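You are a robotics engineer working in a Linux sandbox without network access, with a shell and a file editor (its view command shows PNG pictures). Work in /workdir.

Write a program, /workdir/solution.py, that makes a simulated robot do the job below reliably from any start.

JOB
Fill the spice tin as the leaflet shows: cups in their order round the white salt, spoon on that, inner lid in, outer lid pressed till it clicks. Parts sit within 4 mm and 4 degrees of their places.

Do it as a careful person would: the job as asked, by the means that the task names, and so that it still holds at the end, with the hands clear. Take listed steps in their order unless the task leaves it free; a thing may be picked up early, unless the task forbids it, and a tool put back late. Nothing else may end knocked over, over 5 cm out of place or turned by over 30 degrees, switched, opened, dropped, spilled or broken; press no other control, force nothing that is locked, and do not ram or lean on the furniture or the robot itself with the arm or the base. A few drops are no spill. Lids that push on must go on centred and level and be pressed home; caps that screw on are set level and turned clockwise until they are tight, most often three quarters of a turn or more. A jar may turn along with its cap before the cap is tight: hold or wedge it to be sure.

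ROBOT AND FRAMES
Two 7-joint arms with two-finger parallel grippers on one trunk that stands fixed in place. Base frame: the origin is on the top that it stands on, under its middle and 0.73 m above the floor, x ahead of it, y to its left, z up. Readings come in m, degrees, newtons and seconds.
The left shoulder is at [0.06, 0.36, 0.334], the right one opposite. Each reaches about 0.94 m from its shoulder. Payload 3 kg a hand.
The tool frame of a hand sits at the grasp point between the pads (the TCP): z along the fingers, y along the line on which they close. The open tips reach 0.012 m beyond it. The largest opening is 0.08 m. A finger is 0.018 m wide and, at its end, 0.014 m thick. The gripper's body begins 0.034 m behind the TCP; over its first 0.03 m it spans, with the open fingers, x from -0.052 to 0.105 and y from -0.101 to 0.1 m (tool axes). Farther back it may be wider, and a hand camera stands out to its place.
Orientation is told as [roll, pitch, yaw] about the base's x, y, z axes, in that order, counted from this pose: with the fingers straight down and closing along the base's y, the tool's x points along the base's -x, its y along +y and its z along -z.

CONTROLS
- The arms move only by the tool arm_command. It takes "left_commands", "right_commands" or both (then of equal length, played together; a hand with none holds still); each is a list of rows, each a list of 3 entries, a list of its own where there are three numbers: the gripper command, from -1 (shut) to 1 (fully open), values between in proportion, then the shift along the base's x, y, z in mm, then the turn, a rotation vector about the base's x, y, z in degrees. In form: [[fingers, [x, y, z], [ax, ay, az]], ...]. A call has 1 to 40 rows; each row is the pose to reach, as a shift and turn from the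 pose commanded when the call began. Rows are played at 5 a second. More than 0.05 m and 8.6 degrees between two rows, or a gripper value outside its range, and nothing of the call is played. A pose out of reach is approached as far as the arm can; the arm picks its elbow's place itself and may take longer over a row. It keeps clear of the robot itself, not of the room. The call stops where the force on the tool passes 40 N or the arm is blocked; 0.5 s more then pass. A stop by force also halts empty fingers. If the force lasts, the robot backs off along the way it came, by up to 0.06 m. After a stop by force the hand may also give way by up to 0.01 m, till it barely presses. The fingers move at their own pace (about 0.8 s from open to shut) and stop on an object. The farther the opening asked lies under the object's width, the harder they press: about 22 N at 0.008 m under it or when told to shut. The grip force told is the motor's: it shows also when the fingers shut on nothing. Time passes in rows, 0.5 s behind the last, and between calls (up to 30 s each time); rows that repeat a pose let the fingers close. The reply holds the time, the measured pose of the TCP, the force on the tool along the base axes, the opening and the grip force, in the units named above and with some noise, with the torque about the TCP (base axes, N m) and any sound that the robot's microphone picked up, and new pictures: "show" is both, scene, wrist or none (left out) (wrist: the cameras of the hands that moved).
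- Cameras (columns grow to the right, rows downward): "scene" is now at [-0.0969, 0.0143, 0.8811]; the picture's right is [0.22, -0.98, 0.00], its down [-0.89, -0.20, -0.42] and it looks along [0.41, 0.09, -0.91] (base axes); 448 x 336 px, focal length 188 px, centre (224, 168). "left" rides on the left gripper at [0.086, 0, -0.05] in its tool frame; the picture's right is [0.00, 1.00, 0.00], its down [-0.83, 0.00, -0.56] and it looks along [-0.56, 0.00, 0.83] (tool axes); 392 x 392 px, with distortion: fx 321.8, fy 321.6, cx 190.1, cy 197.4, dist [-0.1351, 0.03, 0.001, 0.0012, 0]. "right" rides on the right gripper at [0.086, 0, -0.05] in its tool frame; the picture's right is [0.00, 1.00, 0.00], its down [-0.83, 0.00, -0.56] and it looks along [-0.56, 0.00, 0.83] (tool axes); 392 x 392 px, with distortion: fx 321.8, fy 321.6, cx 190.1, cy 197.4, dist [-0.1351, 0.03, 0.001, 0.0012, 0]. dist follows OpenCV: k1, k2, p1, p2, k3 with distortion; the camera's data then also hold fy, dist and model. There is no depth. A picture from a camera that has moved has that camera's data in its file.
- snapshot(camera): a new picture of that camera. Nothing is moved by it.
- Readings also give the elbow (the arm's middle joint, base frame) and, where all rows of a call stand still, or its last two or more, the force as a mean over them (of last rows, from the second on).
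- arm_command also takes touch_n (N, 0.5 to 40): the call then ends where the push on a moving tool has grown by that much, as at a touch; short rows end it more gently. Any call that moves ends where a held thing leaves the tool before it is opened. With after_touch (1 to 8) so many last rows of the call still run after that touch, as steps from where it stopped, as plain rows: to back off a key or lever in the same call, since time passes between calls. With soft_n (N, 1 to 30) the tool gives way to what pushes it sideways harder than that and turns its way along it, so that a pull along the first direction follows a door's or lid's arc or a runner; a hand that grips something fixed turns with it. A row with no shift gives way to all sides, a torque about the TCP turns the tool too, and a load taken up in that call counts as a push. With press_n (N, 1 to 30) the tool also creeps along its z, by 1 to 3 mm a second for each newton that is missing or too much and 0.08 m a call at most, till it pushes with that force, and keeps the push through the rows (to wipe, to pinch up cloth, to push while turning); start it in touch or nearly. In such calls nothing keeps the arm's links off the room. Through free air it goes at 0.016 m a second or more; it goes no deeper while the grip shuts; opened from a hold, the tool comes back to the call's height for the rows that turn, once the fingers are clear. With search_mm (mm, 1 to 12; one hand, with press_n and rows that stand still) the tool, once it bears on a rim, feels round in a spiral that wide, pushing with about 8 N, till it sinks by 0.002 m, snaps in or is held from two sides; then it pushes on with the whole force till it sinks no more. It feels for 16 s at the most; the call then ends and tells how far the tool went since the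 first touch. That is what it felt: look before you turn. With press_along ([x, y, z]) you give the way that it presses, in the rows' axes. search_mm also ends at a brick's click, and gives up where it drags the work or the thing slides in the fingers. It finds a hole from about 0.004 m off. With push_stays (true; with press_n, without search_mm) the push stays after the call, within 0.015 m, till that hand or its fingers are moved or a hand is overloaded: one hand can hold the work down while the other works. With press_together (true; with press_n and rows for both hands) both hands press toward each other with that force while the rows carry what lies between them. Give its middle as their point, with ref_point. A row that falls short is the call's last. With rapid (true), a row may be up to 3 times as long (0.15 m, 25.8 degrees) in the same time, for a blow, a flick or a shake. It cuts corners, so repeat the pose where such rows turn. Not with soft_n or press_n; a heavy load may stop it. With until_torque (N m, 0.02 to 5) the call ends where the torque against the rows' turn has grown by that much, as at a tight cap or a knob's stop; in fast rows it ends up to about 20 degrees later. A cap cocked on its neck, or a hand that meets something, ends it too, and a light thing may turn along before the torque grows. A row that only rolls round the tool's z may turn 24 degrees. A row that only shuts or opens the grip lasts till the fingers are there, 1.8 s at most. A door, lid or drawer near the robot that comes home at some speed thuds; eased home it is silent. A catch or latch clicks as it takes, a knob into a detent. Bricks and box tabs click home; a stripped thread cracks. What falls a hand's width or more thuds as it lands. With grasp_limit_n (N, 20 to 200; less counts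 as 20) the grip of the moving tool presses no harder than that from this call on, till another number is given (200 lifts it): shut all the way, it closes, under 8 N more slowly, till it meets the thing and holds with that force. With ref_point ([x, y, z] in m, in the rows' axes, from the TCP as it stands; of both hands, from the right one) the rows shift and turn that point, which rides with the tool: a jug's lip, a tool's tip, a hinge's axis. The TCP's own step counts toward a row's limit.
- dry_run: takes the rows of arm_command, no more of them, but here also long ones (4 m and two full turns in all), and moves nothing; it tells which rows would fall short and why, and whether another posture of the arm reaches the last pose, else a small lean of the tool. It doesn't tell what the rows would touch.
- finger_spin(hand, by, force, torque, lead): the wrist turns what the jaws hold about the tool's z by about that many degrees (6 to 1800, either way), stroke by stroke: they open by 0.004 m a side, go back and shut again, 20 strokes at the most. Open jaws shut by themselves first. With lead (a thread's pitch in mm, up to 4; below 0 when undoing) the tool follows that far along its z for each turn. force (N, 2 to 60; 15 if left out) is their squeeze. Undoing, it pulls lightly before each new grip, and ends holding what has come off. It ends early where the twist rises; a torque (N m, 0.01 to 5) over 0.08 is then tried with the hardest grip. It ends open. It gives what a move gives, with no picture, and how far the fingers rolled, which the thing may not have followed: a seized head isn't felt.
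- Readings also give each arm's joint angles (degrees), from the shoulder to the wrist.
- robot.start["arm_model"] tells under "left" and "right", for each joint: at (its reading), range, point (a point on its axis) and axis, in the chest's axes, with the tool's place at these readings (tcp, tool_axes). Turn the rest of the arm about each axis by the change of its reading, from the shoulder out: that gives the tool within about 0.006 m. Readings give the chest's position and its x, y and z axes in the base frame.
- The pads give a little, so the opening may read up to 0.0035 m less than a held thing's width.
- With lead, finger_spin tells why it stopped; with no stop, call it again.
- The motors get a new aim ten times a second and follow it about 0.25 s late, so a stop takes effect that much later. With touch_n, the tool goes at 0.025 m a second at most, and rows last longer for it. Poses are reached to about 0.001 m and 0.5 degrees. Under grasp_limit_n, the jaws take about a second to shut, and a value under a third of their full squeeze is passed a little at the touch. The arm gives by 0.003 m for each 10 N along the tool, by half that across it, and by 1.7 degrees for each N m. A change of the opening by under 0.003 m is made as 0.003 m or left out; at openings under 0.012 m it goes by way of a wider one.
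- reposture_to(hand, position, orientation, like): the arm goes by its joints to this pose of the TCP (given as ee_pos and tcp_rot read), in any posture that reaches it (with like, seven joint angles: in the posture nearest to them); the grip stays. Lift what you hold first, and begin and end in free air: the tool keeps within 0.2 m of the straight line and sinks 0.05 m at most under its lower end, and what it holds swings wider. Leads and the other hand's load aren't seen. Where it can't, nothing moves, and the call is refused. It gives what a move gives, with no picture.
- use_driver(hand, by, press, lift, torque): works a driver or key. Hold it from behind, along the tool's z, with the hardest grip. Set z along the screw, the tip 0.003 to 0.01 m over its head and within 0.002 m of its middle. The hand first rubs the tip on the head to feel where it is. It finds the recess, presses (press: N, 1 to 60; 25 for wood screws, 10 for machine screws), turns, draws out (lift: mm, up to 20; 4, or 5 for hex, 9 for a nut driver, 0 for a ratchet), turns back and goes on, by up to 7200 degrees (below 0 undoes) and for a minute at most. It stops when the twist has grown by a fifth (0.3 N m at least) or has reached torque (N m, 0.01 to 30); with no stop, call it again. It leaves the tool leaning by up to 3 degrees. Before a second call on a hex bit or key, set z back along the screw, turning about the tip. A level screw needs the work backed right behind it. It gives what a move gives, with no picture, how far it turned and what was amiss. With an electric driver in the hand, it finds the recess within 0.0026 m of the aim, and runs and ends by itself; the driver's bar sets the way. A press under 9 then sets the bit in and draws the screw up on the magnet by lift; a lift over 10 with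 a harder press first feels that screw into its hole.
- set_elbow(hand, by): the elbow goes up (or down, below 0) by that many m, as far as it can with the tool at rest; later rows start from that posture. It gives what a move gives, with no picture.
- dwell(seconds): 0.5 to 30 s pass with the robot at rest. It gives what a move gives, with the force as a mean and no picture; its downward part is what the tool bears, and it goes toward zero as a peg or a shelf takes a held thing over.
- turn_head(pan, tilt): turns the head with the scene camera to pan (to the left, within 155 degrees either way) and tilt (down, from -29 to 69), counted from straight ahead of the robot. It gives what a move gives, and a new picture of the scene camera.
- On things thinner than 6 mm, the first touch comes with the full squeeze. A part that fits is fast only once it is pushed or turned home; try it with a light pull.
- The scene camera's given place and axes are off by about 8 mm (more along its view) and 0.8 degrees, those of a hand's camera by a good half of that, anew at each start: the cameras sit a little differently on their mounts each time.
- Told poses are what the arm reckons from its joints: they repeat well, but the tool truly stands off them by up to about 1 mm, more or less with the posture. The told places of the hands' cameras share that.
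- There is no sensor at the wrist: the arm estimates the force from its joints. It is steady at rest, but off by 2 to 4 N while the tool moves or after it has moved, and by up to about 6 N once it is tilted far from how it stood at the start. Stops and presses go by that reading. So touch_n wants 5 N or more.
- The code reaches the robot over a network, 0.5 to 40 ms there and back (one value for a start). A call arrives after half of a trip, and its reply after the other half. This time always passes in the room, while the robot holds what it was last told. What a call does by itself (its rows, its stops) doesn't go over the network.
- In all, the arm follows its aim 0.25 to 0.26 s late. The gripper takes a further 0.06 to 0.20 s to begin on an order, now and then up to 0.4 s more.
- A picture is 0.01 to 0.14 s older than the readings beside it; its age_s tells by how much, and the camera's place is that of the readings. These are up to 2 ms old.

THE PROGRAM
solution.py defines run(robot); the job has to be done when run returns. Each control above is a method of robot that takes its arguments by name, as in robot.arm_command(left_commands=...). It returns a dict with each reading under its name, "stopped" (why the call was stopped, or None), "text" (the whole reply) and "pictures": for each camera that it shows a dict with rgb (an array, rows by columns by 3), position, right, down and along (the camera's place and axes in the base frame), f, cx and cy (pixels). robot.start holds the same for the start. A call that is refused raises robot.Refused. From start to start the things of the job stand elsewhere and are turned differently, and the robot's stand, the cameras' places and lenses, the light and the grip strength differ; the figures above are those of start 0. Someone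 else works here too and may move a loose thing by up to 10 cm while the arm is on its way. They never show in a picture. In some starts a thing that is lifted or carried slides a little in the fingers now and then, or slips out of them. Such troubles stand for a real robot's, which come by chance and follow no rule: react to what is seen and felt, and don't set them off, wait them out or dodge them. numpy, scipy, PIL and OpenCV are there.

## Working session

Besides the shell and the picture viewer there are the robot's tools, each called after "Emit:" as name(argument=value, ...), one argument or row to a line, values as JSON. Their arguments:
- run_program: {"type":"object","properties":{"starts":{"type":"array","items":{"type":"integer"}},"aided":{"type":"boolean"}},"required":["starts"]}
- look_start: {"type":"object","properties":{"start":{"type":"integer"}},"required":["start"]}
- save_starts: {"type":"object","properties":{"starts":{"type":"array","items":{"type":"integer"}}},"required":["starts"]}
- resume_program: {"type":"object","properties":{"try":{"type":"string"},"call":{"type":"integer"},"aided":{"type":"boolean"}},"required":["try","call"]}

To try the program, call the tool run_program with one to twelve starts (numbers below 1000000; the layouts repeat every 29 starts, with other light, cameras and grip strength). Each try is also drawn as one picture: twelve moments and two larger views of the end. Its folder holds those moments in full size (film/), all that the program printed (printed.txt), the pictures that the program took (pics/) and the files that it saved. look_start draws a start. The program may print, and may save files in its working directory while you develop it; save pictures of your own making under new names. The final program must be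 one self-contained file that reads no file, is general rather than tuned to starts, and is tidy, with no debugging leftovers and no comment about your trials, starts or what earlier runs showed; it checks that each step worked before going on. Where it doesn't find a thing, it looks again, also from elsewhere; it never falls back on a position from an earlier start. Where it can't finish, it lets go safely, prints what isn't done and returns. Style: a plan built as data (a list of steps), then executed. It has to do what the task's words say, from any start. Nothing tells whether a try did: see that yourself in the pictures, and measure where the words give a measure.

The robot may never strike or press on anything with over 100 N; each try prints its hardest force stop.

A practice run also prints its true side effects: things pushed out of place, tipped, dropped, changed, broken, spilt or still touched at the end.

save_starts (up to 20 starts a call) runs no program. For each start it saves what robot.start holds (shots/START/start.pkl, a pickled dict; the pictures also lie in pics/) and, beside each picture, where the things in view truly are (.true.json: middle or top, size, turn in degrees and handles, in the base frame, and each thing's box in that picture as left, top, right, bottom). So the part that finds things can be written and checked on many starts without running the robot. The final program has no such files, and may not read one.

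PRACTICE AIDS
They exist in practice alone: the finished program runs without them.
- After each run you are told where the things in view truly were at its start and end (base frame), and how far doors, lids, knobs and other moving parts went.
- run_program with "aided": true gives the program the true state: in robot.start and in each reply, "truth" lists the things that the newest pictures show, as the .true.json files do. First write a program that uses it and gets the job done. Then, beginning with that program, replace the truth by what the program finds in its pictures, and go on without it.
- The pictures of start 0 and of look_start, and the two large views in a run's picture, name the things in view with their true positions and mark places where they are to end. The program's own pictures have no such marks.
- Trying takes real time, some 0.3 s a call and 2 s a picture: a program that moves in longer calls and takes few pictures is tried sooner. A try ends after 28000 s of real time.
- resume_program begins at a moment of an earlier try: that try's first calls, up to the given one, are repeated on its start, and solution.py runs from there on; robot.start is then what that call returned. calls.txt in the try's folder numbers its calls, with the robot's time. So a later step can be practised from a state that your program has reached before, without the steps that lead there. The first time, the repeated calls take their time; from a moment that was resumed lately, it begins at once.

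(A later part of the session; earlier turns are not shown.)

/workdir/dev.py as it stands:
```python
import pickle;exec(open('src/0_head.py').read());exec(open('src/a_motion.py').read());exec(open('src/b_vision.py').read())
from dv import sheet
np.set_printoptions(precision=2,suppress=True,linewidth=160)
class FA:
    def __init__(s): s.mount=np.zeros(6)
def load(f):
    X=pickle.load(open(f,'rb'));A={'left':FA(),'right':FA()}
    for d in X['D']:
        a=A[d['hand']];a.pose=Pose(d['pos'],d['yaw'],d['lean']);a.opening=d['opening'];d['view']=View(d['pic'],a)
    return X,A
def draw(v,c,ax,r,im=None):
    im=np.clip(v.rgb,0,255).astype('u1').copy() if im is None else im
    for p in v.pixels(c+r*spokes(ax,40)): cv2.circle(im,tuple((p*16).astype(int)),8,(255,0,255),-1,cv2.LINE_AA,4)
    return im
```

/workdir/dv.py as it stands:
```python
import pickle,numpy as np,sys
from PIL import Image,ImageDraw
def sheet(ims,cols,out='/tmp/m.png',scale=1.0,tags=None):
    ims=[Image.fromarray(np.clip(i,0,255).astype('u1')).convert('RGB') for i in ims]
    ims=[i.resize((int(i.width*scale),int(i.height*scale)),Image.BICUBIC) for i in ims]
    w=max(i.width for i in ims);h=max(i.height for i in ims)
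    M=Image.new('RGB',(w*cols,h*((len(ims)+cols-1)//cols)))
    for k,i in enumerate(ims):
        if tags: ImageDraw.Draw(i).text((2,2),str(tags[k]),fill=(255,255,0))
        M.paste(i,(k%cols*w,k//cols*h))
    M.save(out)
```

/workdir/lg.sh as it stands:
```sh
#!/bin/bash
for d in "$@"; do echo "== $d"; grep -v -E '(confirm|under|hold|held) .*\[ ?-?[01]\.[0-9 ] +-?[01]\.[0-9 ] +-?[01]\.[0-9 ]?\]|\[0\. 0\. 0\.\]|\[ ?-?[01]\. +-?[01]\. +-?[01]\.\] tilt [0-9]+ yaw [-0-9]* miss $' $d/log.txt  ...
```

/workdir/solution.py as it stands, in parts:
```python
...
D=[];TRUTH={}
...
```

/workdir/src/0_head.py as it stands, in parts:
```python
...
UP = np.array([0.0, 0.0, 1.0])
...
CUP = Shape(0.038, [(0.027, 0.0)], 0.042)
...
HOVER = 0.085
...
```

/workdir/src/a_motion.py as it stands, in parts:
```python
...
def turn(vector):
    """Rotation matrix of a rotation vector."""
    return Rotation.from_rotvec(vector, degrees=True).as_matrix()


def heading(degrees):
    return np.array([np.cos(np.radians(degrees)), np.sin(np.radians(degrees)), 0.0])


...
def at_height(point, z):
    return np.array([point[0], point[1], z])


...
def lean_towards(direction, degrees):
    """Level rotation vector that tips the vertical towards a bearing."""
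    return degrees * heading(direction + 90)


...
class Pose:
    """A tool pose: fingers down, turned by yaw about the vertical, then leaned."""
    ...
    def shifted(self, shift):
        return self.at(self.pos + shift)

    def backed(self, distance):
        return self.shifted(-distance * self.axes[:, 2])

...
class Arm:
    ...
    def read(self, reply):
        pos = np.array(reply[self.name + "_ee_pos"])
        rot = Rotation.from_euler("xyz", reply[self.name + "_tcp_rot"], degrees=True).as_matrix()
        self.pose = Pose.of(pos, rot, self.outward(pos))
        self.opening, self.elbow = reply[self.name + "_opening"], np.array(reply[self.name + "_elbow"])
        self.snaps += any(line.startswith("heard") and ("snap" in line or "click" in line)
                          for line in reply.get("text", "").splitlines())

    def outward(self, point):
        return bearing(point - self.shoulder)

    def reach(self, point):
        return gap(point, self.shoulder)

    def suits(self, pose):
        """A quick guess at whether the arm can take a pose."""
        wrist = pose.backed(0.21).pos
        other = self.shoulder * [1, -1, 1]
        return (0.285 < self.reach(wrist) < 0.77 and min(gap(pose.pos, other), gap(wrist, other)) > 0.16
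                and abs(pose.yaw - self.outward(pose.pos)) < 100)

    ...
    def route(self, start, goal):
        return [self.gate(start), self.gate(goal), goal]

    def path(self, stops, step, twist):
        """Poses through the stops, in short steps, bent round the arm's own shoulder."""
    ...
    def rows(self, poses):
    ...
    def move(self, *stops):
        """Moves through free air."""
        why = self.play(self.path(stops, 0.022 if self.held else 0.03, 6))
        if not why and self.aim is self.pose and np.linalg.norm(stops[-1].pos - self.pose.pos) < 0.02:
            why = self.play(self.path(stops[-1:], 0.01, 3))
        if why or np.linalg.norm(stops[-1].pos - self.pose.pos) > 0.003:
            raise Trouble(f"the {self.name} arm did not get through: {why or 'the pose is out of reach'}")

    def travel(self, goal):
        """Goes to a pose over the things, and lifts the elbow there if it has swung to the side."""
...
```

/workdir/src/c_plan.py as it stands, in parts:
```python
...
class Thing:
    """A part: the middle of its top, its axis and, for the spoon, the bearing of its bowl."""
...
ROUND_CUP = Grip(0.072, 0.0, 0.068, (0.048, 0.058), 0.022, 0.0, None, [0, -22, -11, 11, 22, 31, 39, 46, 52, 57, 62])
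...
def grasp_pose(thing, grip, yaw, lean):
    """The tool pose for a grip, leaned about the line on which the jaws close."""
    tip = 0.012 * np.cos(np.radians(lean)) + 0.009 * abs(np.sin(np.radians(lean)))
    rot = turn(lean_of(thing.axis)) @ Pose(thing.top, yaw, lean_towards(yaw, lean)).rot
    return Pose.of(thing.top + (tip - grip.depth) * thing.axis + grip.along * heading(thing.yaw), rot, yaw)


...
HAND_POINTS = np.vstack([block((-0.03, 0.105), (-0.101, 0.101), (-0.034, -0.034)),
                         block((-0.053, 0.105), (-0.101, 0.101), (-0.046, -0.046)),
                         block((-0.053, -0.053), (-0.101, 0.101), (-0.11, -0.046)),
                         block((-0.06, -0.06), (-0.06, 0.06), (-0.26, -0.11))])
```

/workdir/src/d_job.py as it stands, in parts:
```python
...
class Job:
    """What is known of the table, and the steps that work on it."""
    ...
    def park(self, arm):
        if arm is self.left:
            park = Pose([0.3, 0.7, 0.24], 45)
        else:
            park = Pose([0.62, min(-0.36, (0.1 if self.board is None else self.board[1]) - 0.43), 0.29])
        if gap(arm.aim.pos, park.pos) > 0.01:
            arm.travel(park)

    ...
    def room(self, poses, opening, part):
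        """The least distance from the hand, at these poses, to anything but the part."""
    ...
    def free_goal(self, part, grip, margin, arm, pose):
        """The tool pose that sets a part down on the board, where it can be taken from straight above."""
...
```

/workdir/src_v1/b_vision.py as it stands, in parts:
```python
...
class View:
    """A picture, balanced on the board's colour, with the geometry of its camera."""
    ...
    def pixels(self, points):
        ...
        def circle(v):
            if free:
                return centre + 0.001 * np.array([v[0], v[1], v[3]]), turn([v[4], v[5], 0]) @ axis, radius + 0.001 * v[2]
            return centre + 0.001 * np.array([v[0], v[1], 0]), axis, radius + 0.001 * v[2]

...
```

Emit:
run_program(
  starts=[6,16,8],
  aided=true,
)

```text
start 6: the program ran to its end; ended at 449 s after 353 calls; force stops 0; side effects: none; picture: runs/022_start6/film.png
truly, at the start (base frame, m): spice tin middle [0.336, 0.078, 0.047], turned -91.0 degrees; salt cup middle [0.417, 0.456, 0.031], turned -43.0 degrees; turmeric cup middle [0.194, 0.143, 0.031], turned 38.0 degrees; nigella cup middle [0.161, 0.256, 0.031], turned 42.0 degrees; chilli cup middle [0.493, 0.3, 0.031], turned 151.0 degrees; rock salt cup middle [0.528, 0.391, 0.031], turned 20.0 degrees; cumin cup middle [0.334, 0.314, 0.031], turned -91.0 degrees; inner lid middle [0.431, -0.115, 0.023], turned -91.0 degrees; glass-topped lid middle [0.235, -0.29, 0.031], turned 86.0 degrees; red towel middle [0.271, 0.578, 0.025], its own corners [[0.364, 0.506, 0.001], [0.257, 0.598, 0.001], [0.221, 0.512, 0.001], [0.352, 0.622, 0.001]], 21% lying open
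truly, at the end (base frame, m): spice tin middle [0.336, 0.078, 0.047], turned -91.0 degrees; salt cup middle [0.336, 0.078, 0.035], turned -104.0 degrees; turmeric cup middle [0.393, 0.079, 0.035], turned 10.0 degrees; nigella cup middle [0.364, 0.029, 0.035], turned 133.0 degrees; chilli cup middle [0.307, 0.029, 0.035], turned 39.0 degrees; rock salt cup middle [0.308, 0.127, 0.035], turned -28.0 degrees; cumin cup middle [0.363, 0.127, 0.035], turned 159.0 degrees; inner lid middle [0.431, -0.115, 0.023], turned -91.0 degrees; glass-topped lid middle [0.235, -0.29, 0.031], turned 86.0 degrees; red towel middle [0.271, 0.578, 0.025], its own corners [[0.364, 0.506, 0.001], [0.257, 0.598, 0.001], [0.221, 0.512, 0.001], [0.352, 0.622, 0.001]], 21% lying open
Trouble: there is no clear way to the fennel
Trouble: there is no clear way to the fennel
Trouble: there is no clear way to the fennel
Trouble: there is no clear way to the fennel
Not done: ['fennel', 'spoon', 'inner lid', 'outer lid']

start 16: the program ran to its end; ended at 569 s after 427 calls; force stops 0; side effects: none; picture: runs/022_start16/film.png
truly, at the start (base frame, m): spice tin middle [0.333, -0.14, 0.047], turned -91.0 degrees; salt cup middle [0.221, 0.107, 0.031], turned -105.0 degrees; turmeric cup middle [0.139, -0.025, 0.028], turned 49.0 degrees; nigella cup middle [0.353, 0.208, 0.031], turned -104.0 degrees; chilli cup middle [0.448, 0.05, 0.031], turned 175.0 degrees; fennel cup middle [0.161, -0.156, 0.031], turned 29.0 degrees; rock salt cup middle [0.475, 0.266, 0.026], turned 155.0 degrees; cumin cup middle [0.494, 0.151, 0.031], turned 126.0 degrees; spice spoon middle [0.243, 0.187, 0.025], turned -91.0 degrees; inner lid middle [0.426, -0.333, 0.023], turned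 -91.0 degrees; glass-topped lid middle [0.217, -0.515, 0.029], turned 84.0 degrees; spice tin leaflet middle [0.646, -0.12, 0.133], turned -90.0 degrees; teal styling board middle [0.338, -0.14, 0.006], turned -91.0 degrees
truly, at the end (base frame, m): spice tin middle [0.333, -0.14, 0.047], turned -91.0 degrees; salt cup middle [0.333, -0.14, 0.035], turned -108.0 degrees; turmeric cup middle [0.39, -0.14, 0.035], turned 37.0 degrees; nigella cup middle [0.362, -0.189, 0.035], turned -137.0 degrees; chilli cup middle [0.305, -0.188, 0.035], turned 94.0 degrees; fennel cup middle [0.277, -0.139, 0.035], turned 34.0 degrees; rock salt cup middle [0.305, -0.092, 0.035], turned 141.0 degrees; cumin cup middle [0.361, -0.09, 0.035], turned 31.0 degrees; spice spoon middle [0.334, -0.139, 0.041], turned -89.0 degrees; inner lid middle [0.333, -0.14, 0.065], turned -72.0 degrees; glass-topped lid middle [0.333, -0.14, 0.091], turned 121.0 degrees; red towel middle [0.271, 0.378, 0.025], its own corners [[0.364, 0.306, 0.001], [0.257, 0.398, 0.001], [0.221, 0.312, 0.001], [0.352, 0.422, 0.001]], 21% lying open
Trouble: the left arm did not get through: stopped in row 12 (left hand): the held thing left the tool; the commanded pose is now the measured one
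Not done: []

start 8: the program ran to its end; ended at 435 s after 353 calls; force stops 0; side effects: none; picture: runs/022_start8/film.png
truly, at the start (base frame, m): spice tin middle [0.346, 0.08, 0.047], turned -90.0 degrees; salt cup middle [0.473, 0.492, 0.025], turned -165.0 degrees; turmeric cup middle [0.147, 0.255, 0.027], turned 64.0 degrees; nigella cup middle [0.51, 0.398, 0.031], turned -94.0 degrees; chilli cup middle [0.382, 0.234, 0.031], turned 117.0 degrees; fennel cup middle [0.187, 0.342, 0.031], turned 3.0 degrees; rock salt cup middle [0.203, 0.155, 0.031], turned 175.0 degrees; cumin cup middle [0.377, 0.327, 0.031], turned -161.0 degrees; spice spoon middle [0.251, 0.405, 0.025], turned -90.0 degrees; inner lid middle [0.443, -0.112, 0.023], turned -90.0 degrees; glass-topped lid middle [0.216, -0.144, 0.031], turned -169.0 degrees; spoon rest middle [0.251, 0.405, 0.016], turned -90.0 degrees; red towel middle [0.271, 0.578, 0.025], its own corners [[0.364, 0.506, 0.001], [0.257, 0.598, 0.001], [0.221, 0.512, 0.001], [0.352, 0.622, 0.001]], 21% lying open
truly, at the end (base frame, m): spice tin middle [0.346, 0.08, 0.047], turned -90.0 degrees; salt cup middle [0.346, 0.08, 0.035], turned 106.0 degrees; turmeric cup middle [0.147, 0.255, 0.027], turned 64.0 degrees; nigella cup middle [0.374, 0.031, 0.035], turned -159.0 degrees; chilli cup middle [0.317, 0.031, 0.035], turned 95.0 degrees; fennel cup middle [0.289, 0.08, 0.035], turned -18.0 degrees; rock salt cup middle [0.318, 0.128, 0.035], turned 160.0 degrees; cumin cup middle [0.374, 0.129, 0.035], turned 85.0 degrees; inner lid middle [0.443, -0.112, 0.023], turned -90.0 degrees; glass-topped lid middle [0.216, -0.144, 0.031], turned -169.0 degrees; red towel middle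 [0.271, 0.578, 0.025], its own corners [[0.364, 0.506, 0.001], [0.257, 0.598, 0.001], [0.221, 0.512, 0.001], [0.352, 0.622, 0.001]], 21% lying open
Trouble: salt moved
Trouble: the left arm did not get through: stopped in row 3 (left hand): the held thing left the tool; the commanded pose is now the measured one
Trouble: there is no clear way to the turmeric
Trouble: there is no clear way to the turmeric
Not done: ['turmeric', 'spoon', 'inner lid', 'outer lid']
```

```bash
cd /workdir && ./lg.sh runs/022*; grep -n -B6 -A6 'left the tool' runs/022_start16/spy.txt runs/022_start8/spy.txt | cut -d: -f2- | sed 's/runs.022_start[0-9]*.spy.txt-//' | sed 's/ E=.*\] J=[^]]*\]//' | cut -c1-300; grep -c set_elbow runs/022*/spy.txt
```

```text
== runs/022_start16
TAKE salt left yaw -58 lean 0;79 again salt left [-0.6  0.6 -0.1] miss [-1.  0.  0.];TAKE turmeric left yaw 10 lean 22;100 again turmeric left [-0.1 -0.4 -0.4] ;TAKE turmeric left yaw -68 lean 0;122 again turmeric left [ 0.5  0.6 -0. ] miss [0.5 1.  0. ];TAKE nigella left yaw -27 lean 0;145 again nigella left [-0.   0.6 -0.1] miss [-0.3 -0.1  0. ];TAKE chilli left yaw -39 lean 0;167 again chilli left [-0.6  0.7 -0.2] miss [0.2 0.9 0. ];TAKE fennel left yaw -4 lean 0;189 again fennel left [0.7 0.7 0.2] miss [0.5 1.  0. ];TAKE rock salt left yaw -87 lean 22;TAKE rock salt left yaw -21 lean 0;250 again rock salt left [ 0.1  0.3 -0.1] miss [0.2 0.1 0. ];TAKE cumin left yaw -26 lean 0;272 again cumin left [-0.5  0.5 -0.1] miss [-0.3  1.1  0. ];TAKE spoon left yaw -1 lean 20;297 again spoon left [ 1.1  0.1 -0.2] yaw 90 ;TAKE spoon left yaw -90 lean 0;319 again spoon left [ 1.  -0.1  0. ] yaw 91 miss [1. 1. 0.];TAKE inner lid right yaw 19 lean 0;372 again inner lid right [-0.4 -0.2  0. ] miss [0.  0.  0.5];TAKE outer lid right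 yaw 0 lean 20;396 again outer lid right [ 0.2  0.1 -0.1] ;TAKE outer lid right yaw -10 lean 0;421 again outer lid right [-0.2 -0.8  0.1] miss [ 0.   0.  -0.5];
== runs/022_start6
TAKE salt left yaw 15 lean 0;TAKE chilli left yaw -8 lean 0;100 again chilli left [-0.7 -0.3 -0.2] miss [-0.8 -0.1  0. ];TAKE rock salt left yaw -11 lean 0;124 again rock salt left [ 0.7  0.  -0. ] miss [0.2 0.1 0. ];TAKE cumin left yaw -10 lean 11;146 again cumin left [ 0.2 -0.3 -0.1] ;TAKE cumin left yaw -6 lean 0;168 again cumin left [-1.2  0.2 -0.1] miss [-1.3  0.1  0. ];TAKE turmeric left yaw -28 lean 11;190 again turmeric left [-0.3 -0.2 -0.2] ;TAKE turmeric left yaw -59 lean 0;212 again turmeric left [-0.2  1.   0.1] miss [0.5 1.  0. ];TAKE nigella left yaw -46 lean 46;232 again nigella left [-0.7  0.7 -0.2] ;TAKE nigella left yaw -76 lean 0;254 again nigella left [ 0.5  0.4 -0.3] miss [-0.3 -0.1  0. ];
== runs/022_start8
TAKE salt left yaw 78 lean -11;58 confirm salt left [12.   3.7  0.1] tilt 15 ;TAKE salt left yaw 18 lean 0;TAKE nigella left yaw 5 lean 0;127 again nigella left [-0.2  0.3 -0. ] miss [-0.2 -0.1  0. ];TAKE chilli left yaw -96 lean 0;149 again chilli left [-0.6  0.  -0. ] miss [-0.7 -0.1  0. ];TAKE cumin left yaw -6 lean 0;172 again cumin left [-0.2 -0.2 -0.1] miss [-0.2  0.1  0. ];TAKE fennel left yaw -23 lean 52;193 again fennel left [-0.2  0.  -0.1] ;TAKE fennel left yaw -1 lean 0;215 again fennel left [-0.9 -0.2  0.2] miss [-0.5  0.   0. ];TAKE rock salt left yaw -25 lean 11;TAKE rock salt left yaw -39 lean 11;277 again rock salt left [ 0.4 -0.3 -0.2] ;TAKE rock salt left yaw -10 lean 0;300 again rock salt left [ 0.  -0.1  0.1] miss [ 0.3 -0.9  0. ];
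 6} t=263.4 [0.4745, 0.2702, 0.037] [-1.3, 3.0, -87.2] o=0.0717 F=[-0.3, -0.4, 1.5] 
 'left'} t=None None None o=None F=None E=None J=None taken
198-198 arm_command left {} t=264.9 [0.4746, 0.2702, 0.0371] [-1.3, 3.0, -87.2] o=0.0536 F=[-0.2, -0.3, 1.5] 
 'left'} t=None None None o=None F=None E=None J=None taken
200-200 arm_command left {} t=265.6 [0.4746, 0.2696, 0.0515] [-1.3, 3.1, -87.2] o=0.0536 F=[1.3, 0.1, 0.0] 
201-201 arm_command left {} t=266.8 [0.4747, 0.2684, 0.0964] [-1.3, 3.1, -87.2] o=0.0536 F=[1.2, 0.9, 0.2] 
202:202 arm_command left {} t=269.6 [0.407, 0.2196, 0.1699] [-0.6, 14.5, -51.7] o=0.0 F=[-0.5, -0.5, -0.5] heard: thud | stopped in row 12 (left hand): the held thing left the tool; the commanded pose is now the measured one
203-203 arm_command left {} t=271.3 [0.4069, 0.2198, 0.1699] [-0.6, 14.5, -51.8] o=0.0679 F=[-0.3, -0.1, -0.4] 
204-204 arm_command left {} t=272.8 [0.419, 0.2062, 0.2524] [-0.6, 14.5, -51.8] o=0.0679 F=[-0.2, -0.7, 1.9] 
205-205 dry_run left {} t=None None None o=None F=None E=None J=None every row is in reach
206-206 arm_command left {} t=276.3 [0.4, 0.2597, 0.2898] [-0.1, 39.8, -0.3] o=0.0801 F=[-0.4, -0.1, -0.3] 
207-207 arm_command left {} t=277.0 [0.4, 0.2597, 0.2896] [-0.1, 39.9, -0.4] o=0.0801 F=[-0.5, -0.3, -0.2] 
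 'left'} t=None None None o=None F=None E=None J=None taken
--
 6} t=285.1 [0.2076, 0.1529, 0.0712] [0.0, 10.9, -25.0] o=0.0725 F=[-1.0, -0.1, 1.3] 
 6} t=288.9 [0.2022, 0.1551, 0.0414] [0.1, 10.9, -24.9] o=0.0725 F=[0.6, -0.7, 1.7] 
 'left'} t=None None None o=None F=None E=None J=None taken
225-225 arm_command left {} t=290.4 [0.2023, 0.155, 0.0415] [0.1, 10.9, -24.9] o=0.0533 F=[0.2, -0.9, 2.0] 
 'left'} t=None None None o=None F=None E=None J=None taken
227-227 arm_command left {} t=291.3 [0.2024, 0.1544, 0.0563] [-0.2, 10.7, -25.0] o=0.0533 F=[-0.2, 0.5, -1.2] 
228:228 arm_command left {} t=292.7 [0.207, 0.153, 0.1008] [-0.1, 10.9, -25.0] o=0.0 F=[0.1, -1.2, -0.8] stopped in row 3 (left hand): the held thing left the tool; the commanded pose is now the measured one
229-229 arm_command left {} t=294.4 [0.2072, 0.153, 0.1008] [0.1, 11.0, -25.0] o=0.0681 F=[0.2, -1.2, -0.8] 
230-230 arm_command left {} t=295.7 [0.2192, 0.1477, 0.1851] [0.0, 10.9, -25.0] o=0.0681 F=[-0.1, -0.6, -1.0] 
231-231 dry_run left {} t=None None None o=None F=None E=None J=None every row is in reach
232-232 arm_command left {} t=300.2 [0.3993, 0.4806, 0.29] [0.2, 40.0, 0.2] o=0.0799 F=[-1.1, -0.8, -0.7] 
233-233 arm_command left {} t=301.0 [0.3992, 0.4802, 0.2899] [0.4, 40.0, 0.2] o=0.0799 F=[-1.0, -0.5, -0.3] 
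 'left'} t=None None None o=None F=None E=None J=None taken
runs/022_start16/spy.txt:5
runs/022_start6/spy.txt:2
runs/022_start8/spy.txt:6
```

```bash
cd /workdir && cat > t5.py <<'E'
from dev import *
import sys
ims=[];tags=[]
X,A=load(sys.argv[1]+'/data.pkl');tag=sys.argv[2].split(',');lo,hi=(int(sys.argv[3]),int(sys.argv[4])) if len(sys.argv)>3 else (0,9999)
for d in X['D']:
    if d['tag'] in tag and lo<=d['n']<=hi: ims.append(d['pic']['rgb']*1.2);tags.append(f"{d['n']} {d['tag']} {d['name']}")
sheet(ims,int(sys.argv[5]) if len(sys.argv)>5 else 3,'/tmp/m.png',1.0,tags)
E
python3 t5.py runs/022_start6 survey 0 40
```

```text
(no output)
```

View /tmp/m.png

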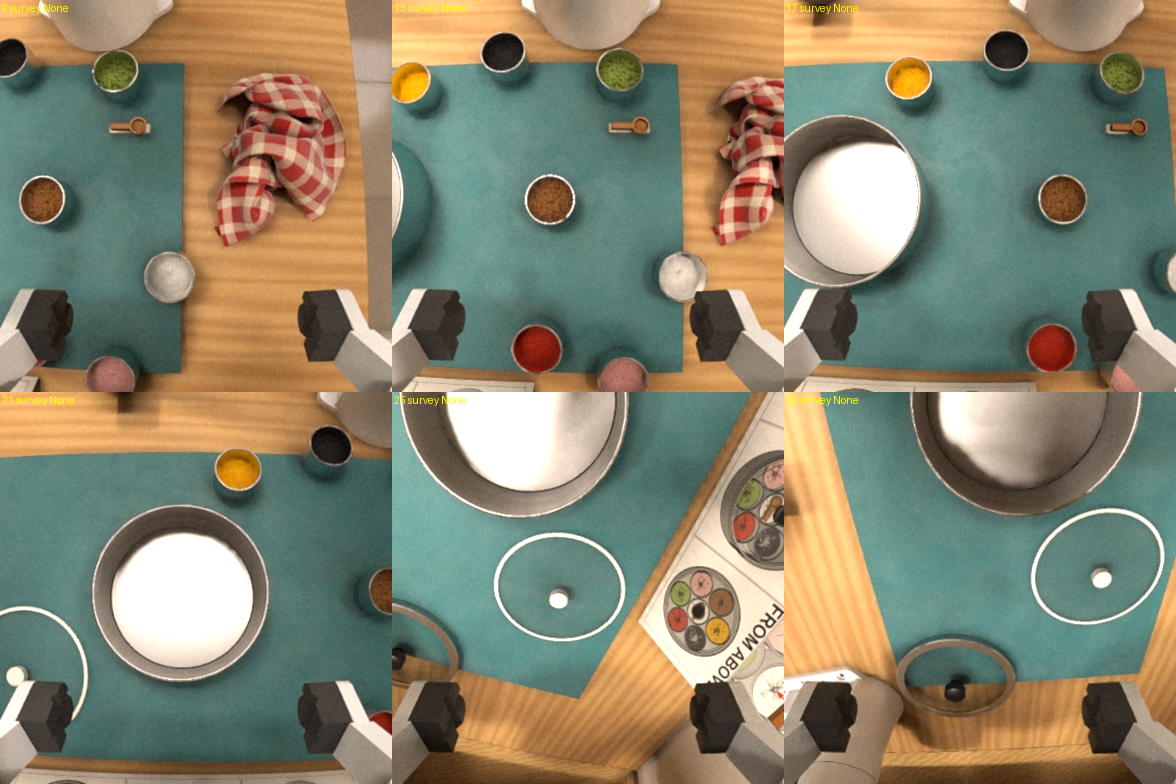

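```bash
cd /workdir && sed -n 255,262p runs/022_start6/spy.txt | cut -c1-330; echo; sed -n 301,330p runs/022_start8/spy.txt | cut -c1-400 | head -22; python3 - <<'E'
import pickle
X=pickle.load(open('runs/022_start6/data.pkl','rb'))
T=X['D'][-1]['truth']
for n in T: print(n,T[n].get('centre'),T[n].get('tilt'))
E
```

```text
255 dry_run left {} t=None None None o=None F=None E=None J=None every row is in reach
256 arm_command left {} t=354.8 [0.3998, 0.478, 0.2902] [-0.2, 39.9, -0.3] o=0.0801 F=[1.7, 0.1, -0.1] E=[0.1141, 0.377, 0.656] J=[-5.3, -4.7, -8.4, 129.4, -9.3, 94.4, -11.1] 
257 arm_command left {} t=355.6 [0.4005, 0.4772, 0.29] [0.0, 40.0, -0.4] o=0.0801 F=[1.7, 0.0, -0.1] E=[0.1141, 0.377, 0.656] J=[-5.2, -4.7, -8.4, 129.5, -9.4, 94.3, -11.0] 
258 snapshot left {'camera': 'left'} t=None None None o=None F=None E=None J=None taken
259 dry_run left {} t=None None None o=None F=None E=None J=None every row is in reach
260 arm_command left {} t=357.4 [0.4002, 0.3466, 0.29] [0.1, 39.9, -0.3] o=0.0801 F=[1.0, 0.1, -1.0] E=[0.1038, 0.3591, 0.6579] J=[2.1, -6.9, -0.4, 131.9, 0.7, 95.0, 1.2] 
261 arm_command left {} t=358.1 [0.4002, 0.3469, 0.2903] [0.0, 39.9, -0.4] o=0.0801 F=[0.5, -0.3, -0.9] E=[0.1038, 0.3591, 0.6579] J=[2.1, -6.9, -0.4, 131.9, 0.8, 95.0, 1.1] 
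262 snapshot left {'camera': 'left'} t=None None None o=None F=None E=None J=None taken

301 dry_run left {} t=None None None o=None F=None E=None J=None every row is in reach
302 arm_command left {} t=387.9 [0.3983, 0.4812, 0.2902] [0.4, 40.1, 0.1] o=0.0799 F=[-1.0, -0.9, 0.4] E=[0.1148, 0.3711, 0.656] J=[-19.6, -4.7, 5.4, 129.6, -9.1, 94.2, -11.9] 
303 arm_command left {} t=388.6 [0.4011, 0.4791, 0.2887] [-0.2, 40.1, -0.4] o=0.0799 F=[-1.3, 0.2, 0.4] E=[0.1168, 0.3718, 0.655] J=[-19.5, -4.3, 5.4, 129.3, -8.8, 94.2, -12.1] 
304 arm_command left {} t=389.3 [0.4011, 0.4791, 0.2888] [-0.2, 40.0, -0.4] o=0.0799 F=[-1.2, 0.1, 0.5] E=[0.1168, 0.3718, 0.655] J=[-19.5, -4.3, 5.4, 129.3, -8.8, 94.1, -12.1] 
305 snapshot left {'camera': 'left'} t=None None None o=None F=None E=None J=None taken
306 dry_run left {} t=None None None o=None F=None E=None J=None every row is in reach
307 arm_command left {} t=391.0 [0.4008, 0.3488, 0.2893] [0.0, 40.1, -0.4] o=0.0799 F=[-0.7, -0.1, -0.4] E=[0.1049, 0.3511, 0.657] J=[-11.6, -6.9, 12.7, 131.7, 1.6, 95.0, -0.3] 
308 arm_command left {} t=391.7 [0.4008, 0.3493, 0.2894] [-0.2, 40.0, -0.4] o=0.0799 F=[-0.8, 0.1, -0.4] E=[0.1049, 0.3511, 0.657] J=[-11.7, -6.9, 12.7, 131.7, 1.7, 95.0, -0.4] 
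309 snapshot left {'camera': 'left'} t=None None None o=None F=None E=None J=None taken
310 dry_run left {} t=None None None o=None F=None E=None J=None every row is in reach
311 arm_command left {} t=393.5 [0.4013, 0.219, 0.2895] [-0.1, 40.1, -0.4] o=0.0799 F=[-1.7, 0.8, 0.0] E=[0.1198, 0.336, 0.654] J=[-3.9, -3.5, 20.1, 128.0, 11.1, 94.3, 12.3] 
312 arm_command left {} t=394.2 [0.4011, 0.2193, 0.2895] [-0.2, 40.0, -0.4] o=0.0799 F=[-1.7, 0.8, 0.2] E=[0.119, 0.3359, 0.6539] J=[-3.9, -3.6, 20.1, 128.1, 11.3, 94.2, 12.2] 
313 snapshot left {'camera': 'left'} t=None None None o=None F=None E=None J=None taken
314 dry_run left {} t=None None None o=None F=None E=None J=None every row is in reach
315 arm_command left {} t=395.9 [0.4008, 0.0888, 0.2896] [-0.1, 40.1, -0.3] o=0.0799 F=[-1.0, 1.7, 0.7] E=[0.1611, 0.3159, 0.6422] J=[3.7, 5.4, 26.6, 118.6, 16.8, 92.1, 25.9] 
316 arm_command left {} t=396.6 [0.4008, 0.0888, 0.2896] [-0.3, 40.0, -0.4] o=0.0799 F=[-1.0, 1.4, 0.9] E=[0.1598, 0.3172, 0.6421] J=[3.6, 5.3, 26.6, 118.7, 16.9, 92.0, 25.8] 
317 snapshot left {'camera': 'left'} t=None None None o=None F=None E=None J=None taken
318 dry_run left {} t=None None None o=None F=None E=None J=None every row is in reach
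319 arm_command left {} t=401.1 [0.4113, 0.0294, 0.2894] [-0.1, 0.1, -70.0] o=0.0799 F=[-0.6, 1.1, 0.9] E=[0.0689, 0.3161, 0.657] J=[12.8, -9.4, 29.8, 134.5, 5.9, 53.9, -31.2] 
320 arm_command left {} t=401.8 [0.4113, 0.0295, 0.2894] [-0.1, 0.1, -69.9] o=0.0799 F=[-0.6, 1.2, 1.0] E=[0.0689, 0.3161, 0.657] J=[12.7, -9.4, 29.9, 134.6, 5.9, 53.9, -31.1] 
321 snapshot left {'camera': 'left'} t=None None None o=None F=None E=None J=None taken
322 dry_run left {} t=None None None o=None F=None E=None J=None every row is in reach
spice tin [0.336, 0.078, 0.047] 0
salt cup [0.336, 0.078, 0.035] 0
turmeric cup [0.393, 0.079, 0.035] 0
nigella cup [0.364, 0.029, 0.035] 0
chilli cup [0.307, 0.029, 0.035] 0
rock salt cup [0.308, 0.127, 0.035] 0
cumin cup [0.363, 0.127, 0.035] 0
inner lid [0.431, -0.115, 0.023] 0
glass-topped lid [0.235, -0.29, 0.031] 0
red towel [0.271, 0.578, 0.025] None
fennel cup [0.185, 0.391, 0.031] 0
spice spoon [0.245, 0.405, 0.025] 0
spoon rest [0.245, 0.405, 0.016] 0
teal styling board [0.341, 0.078, 0.006] 0
spice tin leaflet [0.646, 0.08, 0.133] 0
```

```bash
cd /workdir && python3 t5.py runs/022_start16 survey,hold,under,confirm 195 230 4
```

```text
(no output)
```

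View /tmp/m.png

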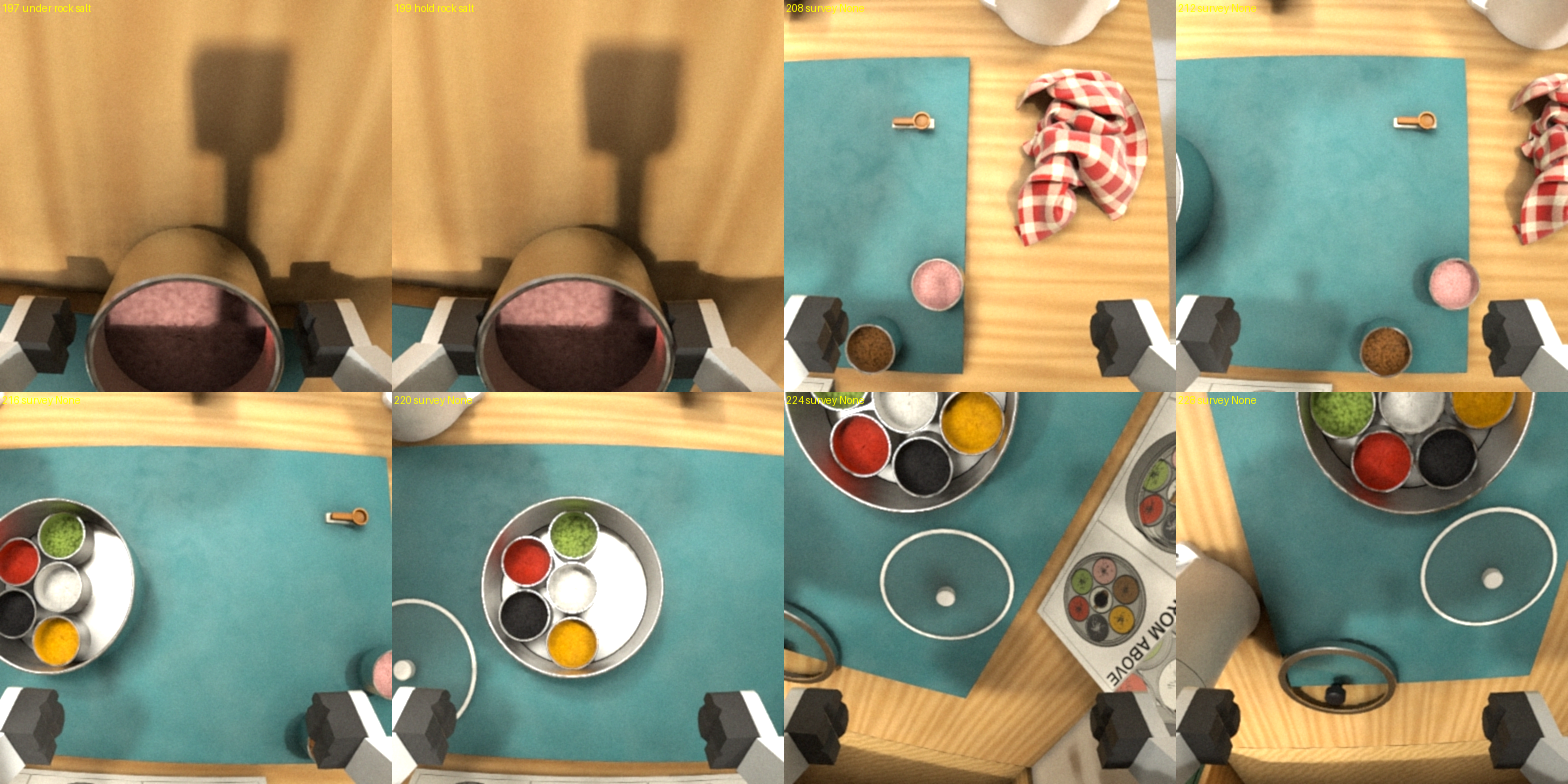

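```bash
cd /workdir && cat > off.py <<'E'
import pickle,sys,time
for f in ('0_head','a_motion','b_vision','c_plan','d_job'): exec(open(f'src/{f}.py').read())
np.set_printoptions(precision=3,suppress=True,linewidth=160)
NAMES={'tin':'spice tin','spoon':'spice spoon','inner lid':'inner lid','outer lid':'glass-topped lid','spoon rest':'spoon rest'}
class R:
    start=pickle.load(open('shots/0/start.pkl','rb'))
def job_from(T):
    job=Job(R());job.board=at_height(T['teal styling board']['centre'],0)
    for th in job.parts+[job.tin,job.rest]:
        t=T.get(NAMES.get(th.name,th.name+' cup'))
        if not t: continue
        c=np.array(t['centre']);th.axis=UP
        if t['tilt']>3:
            d=c-job.board
            th.axis=turn(lean_towards(180 if c[0]<0.175 else 90*np.sign(d[1]),t['tilt']))@UP
        th.top=c+th.axis*th.shape.height/2;th.yaw=t['yaw']+180
    return job
if __name__=='__main__':
  for r,name in(('022_start6','fennel'),('022_start8','turmeric')):
    job=job_from(pickle.load(open(f'runs/{r}/data.pkl','rb'))['D'][-1]['truth']);arm=job.left
    p=[c for c in job.cups if c.name==name][0];print(p.top,p.axis,arm.outward(p.top),arm.reach(p.top))
    for dy in range(-90,91,15):
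        yaw=arm.outward(p.top)+dy;o=[]
        for lean in ROUND_CUP.leans[5:]:
            pose=grasp_pose(p,ROUND_CUP,yaw,lean)
            if arm.suits(pose): o.append((lean,round(1000*job.room([pose,pose.backed(HOVER/2),pose.backed(HOVER)],0.072,p)),job.free_goal(p,ROUND_CUP,0.003,arm,pose) is not None))
        print(round(yaw),o)
E
python3 off.py
```

```text
[0.185 0.391 0.05 ] [0. 0. 1.] 13.971514691645867 0.12881075265675612
-76 []
-61 []
-46 []
-31 [(62, -4, True)]
-16 [(57, -7, True), (62, -13, True)]
-1 [(52, -1, True), (57, -7, True), (62, -14, True)]
14 [(52, -1, True), (57, -7, True), (62, -14, True)]
29 [(52, -1, True), (57, -7, True), (62, -14, True)]
44 [(57, -7, True), (62, -11, True)]
59 [(62, -3, True)]
74 []
89 []
104 []
[0.14  0.255 0.045] [-0.375  0.     0.927] -52.71033905863756 0.13185302335633364
-143 []
-128 []
-113 []
-98 [(62, -31, True)]
-83 [(57, -19, True), (62, -25, True)]
-68 [(57, -10, True), (62, -16, True)]
-53 [(62, -6, True)]
-38 []
-23 []
-8 []
7 []
22 []
37 []
```

```bash
cd /workdir && grep -A3 'TAKE turm' runs/019_start8/log.txt | head; cat > e5.py <<'E'

def run(robot):
    job=Job(robot);arm=job.left
    for a in job.arms: job.park(a)
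    f=open('map.txt','w')
    for top in ([0.185,0.391,0.05],[0.14,0.255,0.05],[0.17,0.26,0.05],[0.20,0.23,0.05]):
        th=Thing('c',CUP);th.top=np.array(top);out=arm.outward(th.top)
        arm.travel(Pose(at_height(arm.shoulder,0.17)+0.36*heading(out),out))
        f.write(f'{top} reach {arm.reach(th.top):.3f}\n')
        for dy in (-60,-40,-20,0,20,40,60):
            o=[]
            for lean in (20,26,32,38,44,50,56,62):
                pose=grasp_pose(th,ROUND_CUP,out+dy,lean)
                t=robot.dry_run(**arm.rows(arm.path(arm.route(arm.aim,pose.backed(HOVER))+[pose],0.15,45)))['text']
                ok='every row is in reach' in t
                o.append(f"{lean}:{'OK' if ok else '--'}{'s' if arm.suits(pose) else ' '}")
                if dy==0 and not ok: last=t
            f.write(f'{dy:4d} '+' '.join(o)+'\n')
        f.write(last[:600]+'\n')
E
cat src/0_head.py src/a_motion.py src/b_vision.py src/c_plan.py src/d_job.py e5.py > solution.py
```

```text
(no output)
```

Emit:
run_program(
  starts=[6],
  aided=true,
)

```text
start 6: the program ran to its end; ended at 25 s after 236 calls; force stops 0; side effects: none; picture: runs/023_start6/film.png
truly, at the start (base frame, m): spice tin middle [0.336, 0.078, 0.047], turned -91.0 degrees; salt cup middle [0.417, 0.456, 0.031], turned -43.0 degrees; turmeric cup middle [0.194, 0.143, 0.031], turned 38.0 degrees; nigella cup middle [0.161, 0.256, 0.031], turned 42.0 degrees; chilli cup middle [0.493, 0.3, 0.031], turned 151.0 degrees; rock salt cup middle [0.528, 0.391, 0.031], turned 20.0 degrees; cumin cup middle [0.334, 0.314, 0.031], turned -91.0 degrees; inner lid middle [0.431, -0.115, 0.023], turned -91.0 degrees; glass-topped lid middle [0.235, -0.29, 0.031], turned 86.0 degrees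; red towel middle [0.271, 0.578, 0.025], its own corners [[0.364, 0.506, 0.001], [0.257, 0.598, 0.001], [0.221, 0.512, 0.001], [0.352, 0.622, 0.001]], 21% lying open
truly, at the end (base frame, m): spice tin middle [0.336, 0.078, 0.047], turned -91.0 degrees; salt cup middle [0.417, 0.456, 0.031], turned -43.0 degrees; turmeric cup middle [0.194, 0.143, 0.031], turned 38.0 degrees; nigella cup middle [0.161, 0.256, 0.031], turned 42.0 degrees; chilli cup middle [0.493, 0.3, 0.031], turned 151.0 degrees; fennel cup middle [0.185, 0.391, 0.031], turned -42.0 degrees; rock salt cup middle [0.528, 0.391, 0.031], turned 20.0 degrees; cumin cup middle [0.334, 0.314, 0.031], turned -91.0 degrees; inner lid middle [0.431, -0.115, 0.023], turned -91.0 degrees; glass-topped lid middle [0.235, -0.29, 0.031], turned 86.0 degrees; teal styling board middle [0.341, 0.078, 0.006], turned -91.0 degrees; spice tin leaflet middle [0.646, 0.08, 0.133], turned -90.0 degrees
```

```bash
cd /workdir && cat runs/023_start6/map.txt
```

```text
[0.185, 0.391, 0.05] reach 0.129
 -60 20:--  26:--  32:--  38:--  44:--  50:--  56:--  62:-- 
 -40 20:--  26:--  32:--  38:--  44:--  50:--  56:--s 62:--s
 -20 20:--  26:--  32:--  38:--  44:--  50:OKs 56:OKs 62:OKs
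   0 20:--  26:--  32:--  38:--  44:--  50:OKs 56:OKs 62:OKs
  20 20:--  26:--  32:--  38:--  44:--  50:OKs 56:OKs 62:OKs
  40 20:--  26:--  32:--  38:--  44:--  50:--  56:--s 62:--s
  60 20:--  26:--  32:--  38:--  44:--  50:--  56:--  62:-- 
left hand would fall short: row 5 (row 5: the arm would meet the robot's body; short by 0.009 m and 0.0 degrees; no clear posture reaches the last pose from here; it does with the tool turned by [-10.0, 8.0, 7.0] degrees about the base axes)
[0.14, 0.255, 0.05] reach 0.132
 -60 20:--  26:--  32:--  38:--  44:--  50:--  56:--  62:-- 
 -40 20:--  26:--  32:--  38:--  44:--  50:--  56:--s 62:--s
 -20 20:--  26:--  32:--  38:--  44:--  50:OKs 56:OKs 62:OKs
   0 20:--  26:--  32:--  38:--  44:--  50:OKs 56:OKs 62:OKs
  20 20:--  26:--  32:--  38:--  44:--  50:OKs 56:OKs 62:OKs
  40 20:--  26:--  32:--  38:--  44:--  50:--  56:--s 62:--s
  60 20:--  26:--  32:--  38:--  44:--  50:--  56:--  62:-- 
left hand would fall short: row 5 (row 5: the arm would meet the robot's body; short by 0.009 m and 0.0 degrees; no clear posture reaches the last pose from here; it does with the tool turned by [4.0, 13.0, 7.0] degrees about the base axes)
[0.17, 0.26, 0.05] reach 0.149
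 -60 20:--  26:--  32:--  38:--  44:--  50:--  56:--  62:--s
 -40 20:--  26:--  32:--  38:OK  44:OK  50:OKs 56:OKs 62:OKs
 -20 20:--  26:--  32:--  38:--  44:OKs 50:OKs 56:OKs 62:OKs
   0 20:--  26:--  32:--  38:OK  44:OKs 50:OKs 56:OKs 62:OKs
  20 20:--  26:--  32:--  38:--  44:OKs 50:OKs 56:OKs 62:OKs
  40 20:--  26:--  32:--  38:OK  44:OK  50:OKs 56:OKs 62:OKs
  60 20:--  26:--  32:--  38:--  44:--  50:--  56:--  62:--s
left hand would fall short: row 4 (row 4: the arm would meet the robot's body; short by 0.02 m and 0.0 degrees; no clear posture reaches the last pose from here; it does with the tool turned by [0.0, 14.0, 6.0] degrees about the base axes)
[0.2, 0.23, 0.05] reach 0.191
 -60 20:--  26:OK  32:OK  38:OK  44:OKs 50:OKs 56:OKs 62:OKs
 -40 20:OK  26:OK  32:OKs 38:OKs 44:OKs 50:OKs 56:OKs 62:OKs
 -20 20:OK  26:OK  32:OKs 38:OKs 44:OKs 50:OKs 56:OKs 62:OKs
   0 20:OK  26:OK  32:OKs 38:OKs 44:OKs 50:OKs 56:OKs 62:OKs
  20 20:OK  26:OK  32:OKs 38:OKs 44:OKs 50:OKs 56:OKs 62:OKs
  40 20:OK  26:OK  32:OKs 38:OKs 44:OKs 50:OKs 56:OKs 62:OKs
  60 20:--  26:OK  32:OK  38:OK  44:OKs 50:OKs 56:OKs 62:OKs
left hand would fall short: row 4 (row 4: the arm would meet the robot's body; short by 0.02 m and 0.0 degrees; no clear posture reaches the last pose from here; it does with the tool turned by [0.0, 14.0, 6.0] degrees about the base axes)
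```

```bash
cd /workdir && cat > e6.py <<'E'

import pickle
def run(robot):
    job=Job(robot);L,R=job.arms;D=[]
    for a in job.arms: job.park(a)
    R.travel(Pose([0.40,-0.17,0.26],90,lean_towards(-90,56)))
    L.width=0.072
    for yaw,lean in((0,0),(45,0),(90,0),(-45,0),(-90,0),(-135,0),(90,50),(-90,-50)):
        p=Pose([0.40,0.06,0.17],yaw,lean_towards(yaw,lean))
        try: L.move(p.shifted([0,0,0.001]),p)
        except Trouble as t: print(t);continue
        D.append((robot.snapshot(camera='right')['pictures']['right'],L.pose.pos,L.pose.axes))
    pickle.dump(D,open('hand.pkl','wb'))
E
cat src/0_head.py src/a_motion.py src/b_vision.py src/c_plan.py src/d_job.py e6.py > solution.py
```

```text
(no output)
```

Emit:
run_program(
  starts=[16],
  aided=true,
)

```text
start 16: the program ran to its end; ended at 60 s after 26 calls; force stops 0; side effects: none; picture: runs/024_start16/film.png
truly, at the start (base frame, m): spice tin middle [0.333, -0.14, 0.047], turned -91.0 degrees; salt cup middle [0.221, 0.107, 0.031], turned -105.0 degrees; turmeric cup middle [0.139, -0.025, 0.028], turned 49.0 degrees; nigella cup middle [0.353, 0.208, 0.031], turned -104.0 degrees; chilli cup middle [0.448, 0.05, 0.031], turned 175.0 degrees; fennel cup middle [0.161, -0.156, 0.031], turned 29.0 degrees; rock salt cup middle [0.475, 0.266, 0.026], turned 155.0 degrees; cumin cup middle [0.494, 0.151, 0.031], turned 126.0 degrees; spice spoon middle [0.243, 0.187, 0.025], turned -91.0 degrees; inner lid middle [0.426, -0.333, 0.023], turned -91.0 degrees; glass-topped lid middle [0.217, -0.515, 0.029], turned 84.0 degrees; spice tin leaflet middle [0.646, -0.12, 0.133], turned -90.0 degrees; teal styling board middle [0.338, -0.14, 0.006], turned -91.0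 degrees
truly, at the end (base frame, m): spice tin middle [0.333, -0.14, 0.047], turned -91.0 degrees; salt cup middle [0.221, 0.107, 0.031], turned -105.0 degrees; turmeric cup middle [0.139, -0.025, 0.028], turned 49.0 degrees; nigella cup middle [0.353, 0.208, 0.031], turned -104.0 degrees; chilli cup middle [0.448, 0.05, 0.031], turned 175.0 degrees; fennel cup middle [0.161, -0.156, 0.031], turned 29.0 degrees; rock salt cup middle [0.475, 0.266, 0.026], turned 155.0 degrees; cumin cup middle [0.494, 0.151, 0.031], turned 126.0 degrees; spice spoon middle [0.243, 0.187, 0.025], turned -91.0 degrees; inner lid middle [0.426, -0.333, 0.023], turned -91.0 degrees; glass-topped lid middle [0.217, -0.515, 0.029], turned 84.0 degrees; spoon rest middle [0.243, 0.187, 0.016], turned -91.0 degrees; teal styling board middle [0.338, -0.14, 0.006], turned -91.0 degrees; spice tin leaflet middle [0.646, -0.12, 0.133], turned -90.0 degrees; red towel middle [0.271, 0.378, 0.025], its own corners [[0.364, 0.306, 0.001], [0.257, 0.398, 0.001], [0.221, 0.312, 0.001], [0.352, 0.422, 0.001]], 21% lying open
```

```bash
cd /workdir && cat > t6.py <<'E'
from off import *
from dv import sheet
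D=pickle.load(open('runs/024_start16/hand.pkl','rb'));ims=[]
for pic,pos,axes in D:
    v=View(pic);im=cv2.resize(np.clip(pic['rgb']*1.3,0,255).astype('u1'),None,fx=1.3,fy=1.3,interpolation=cv2.INTER_CUBIC)
    for p in (v.pixels(pos+HAND_POINTS@axes.T)+0.5)*1.3-0.5: cv2.circle(im,tuple((p*16).astype(int)),8,(255,0,255),-1,cv2.LINE_AA,4)
    ims.append(im[::-1,::-1])
sheet(ims,3,'/tmp/m.png')
E
python3 t6.py
```

```text
(no output)
```

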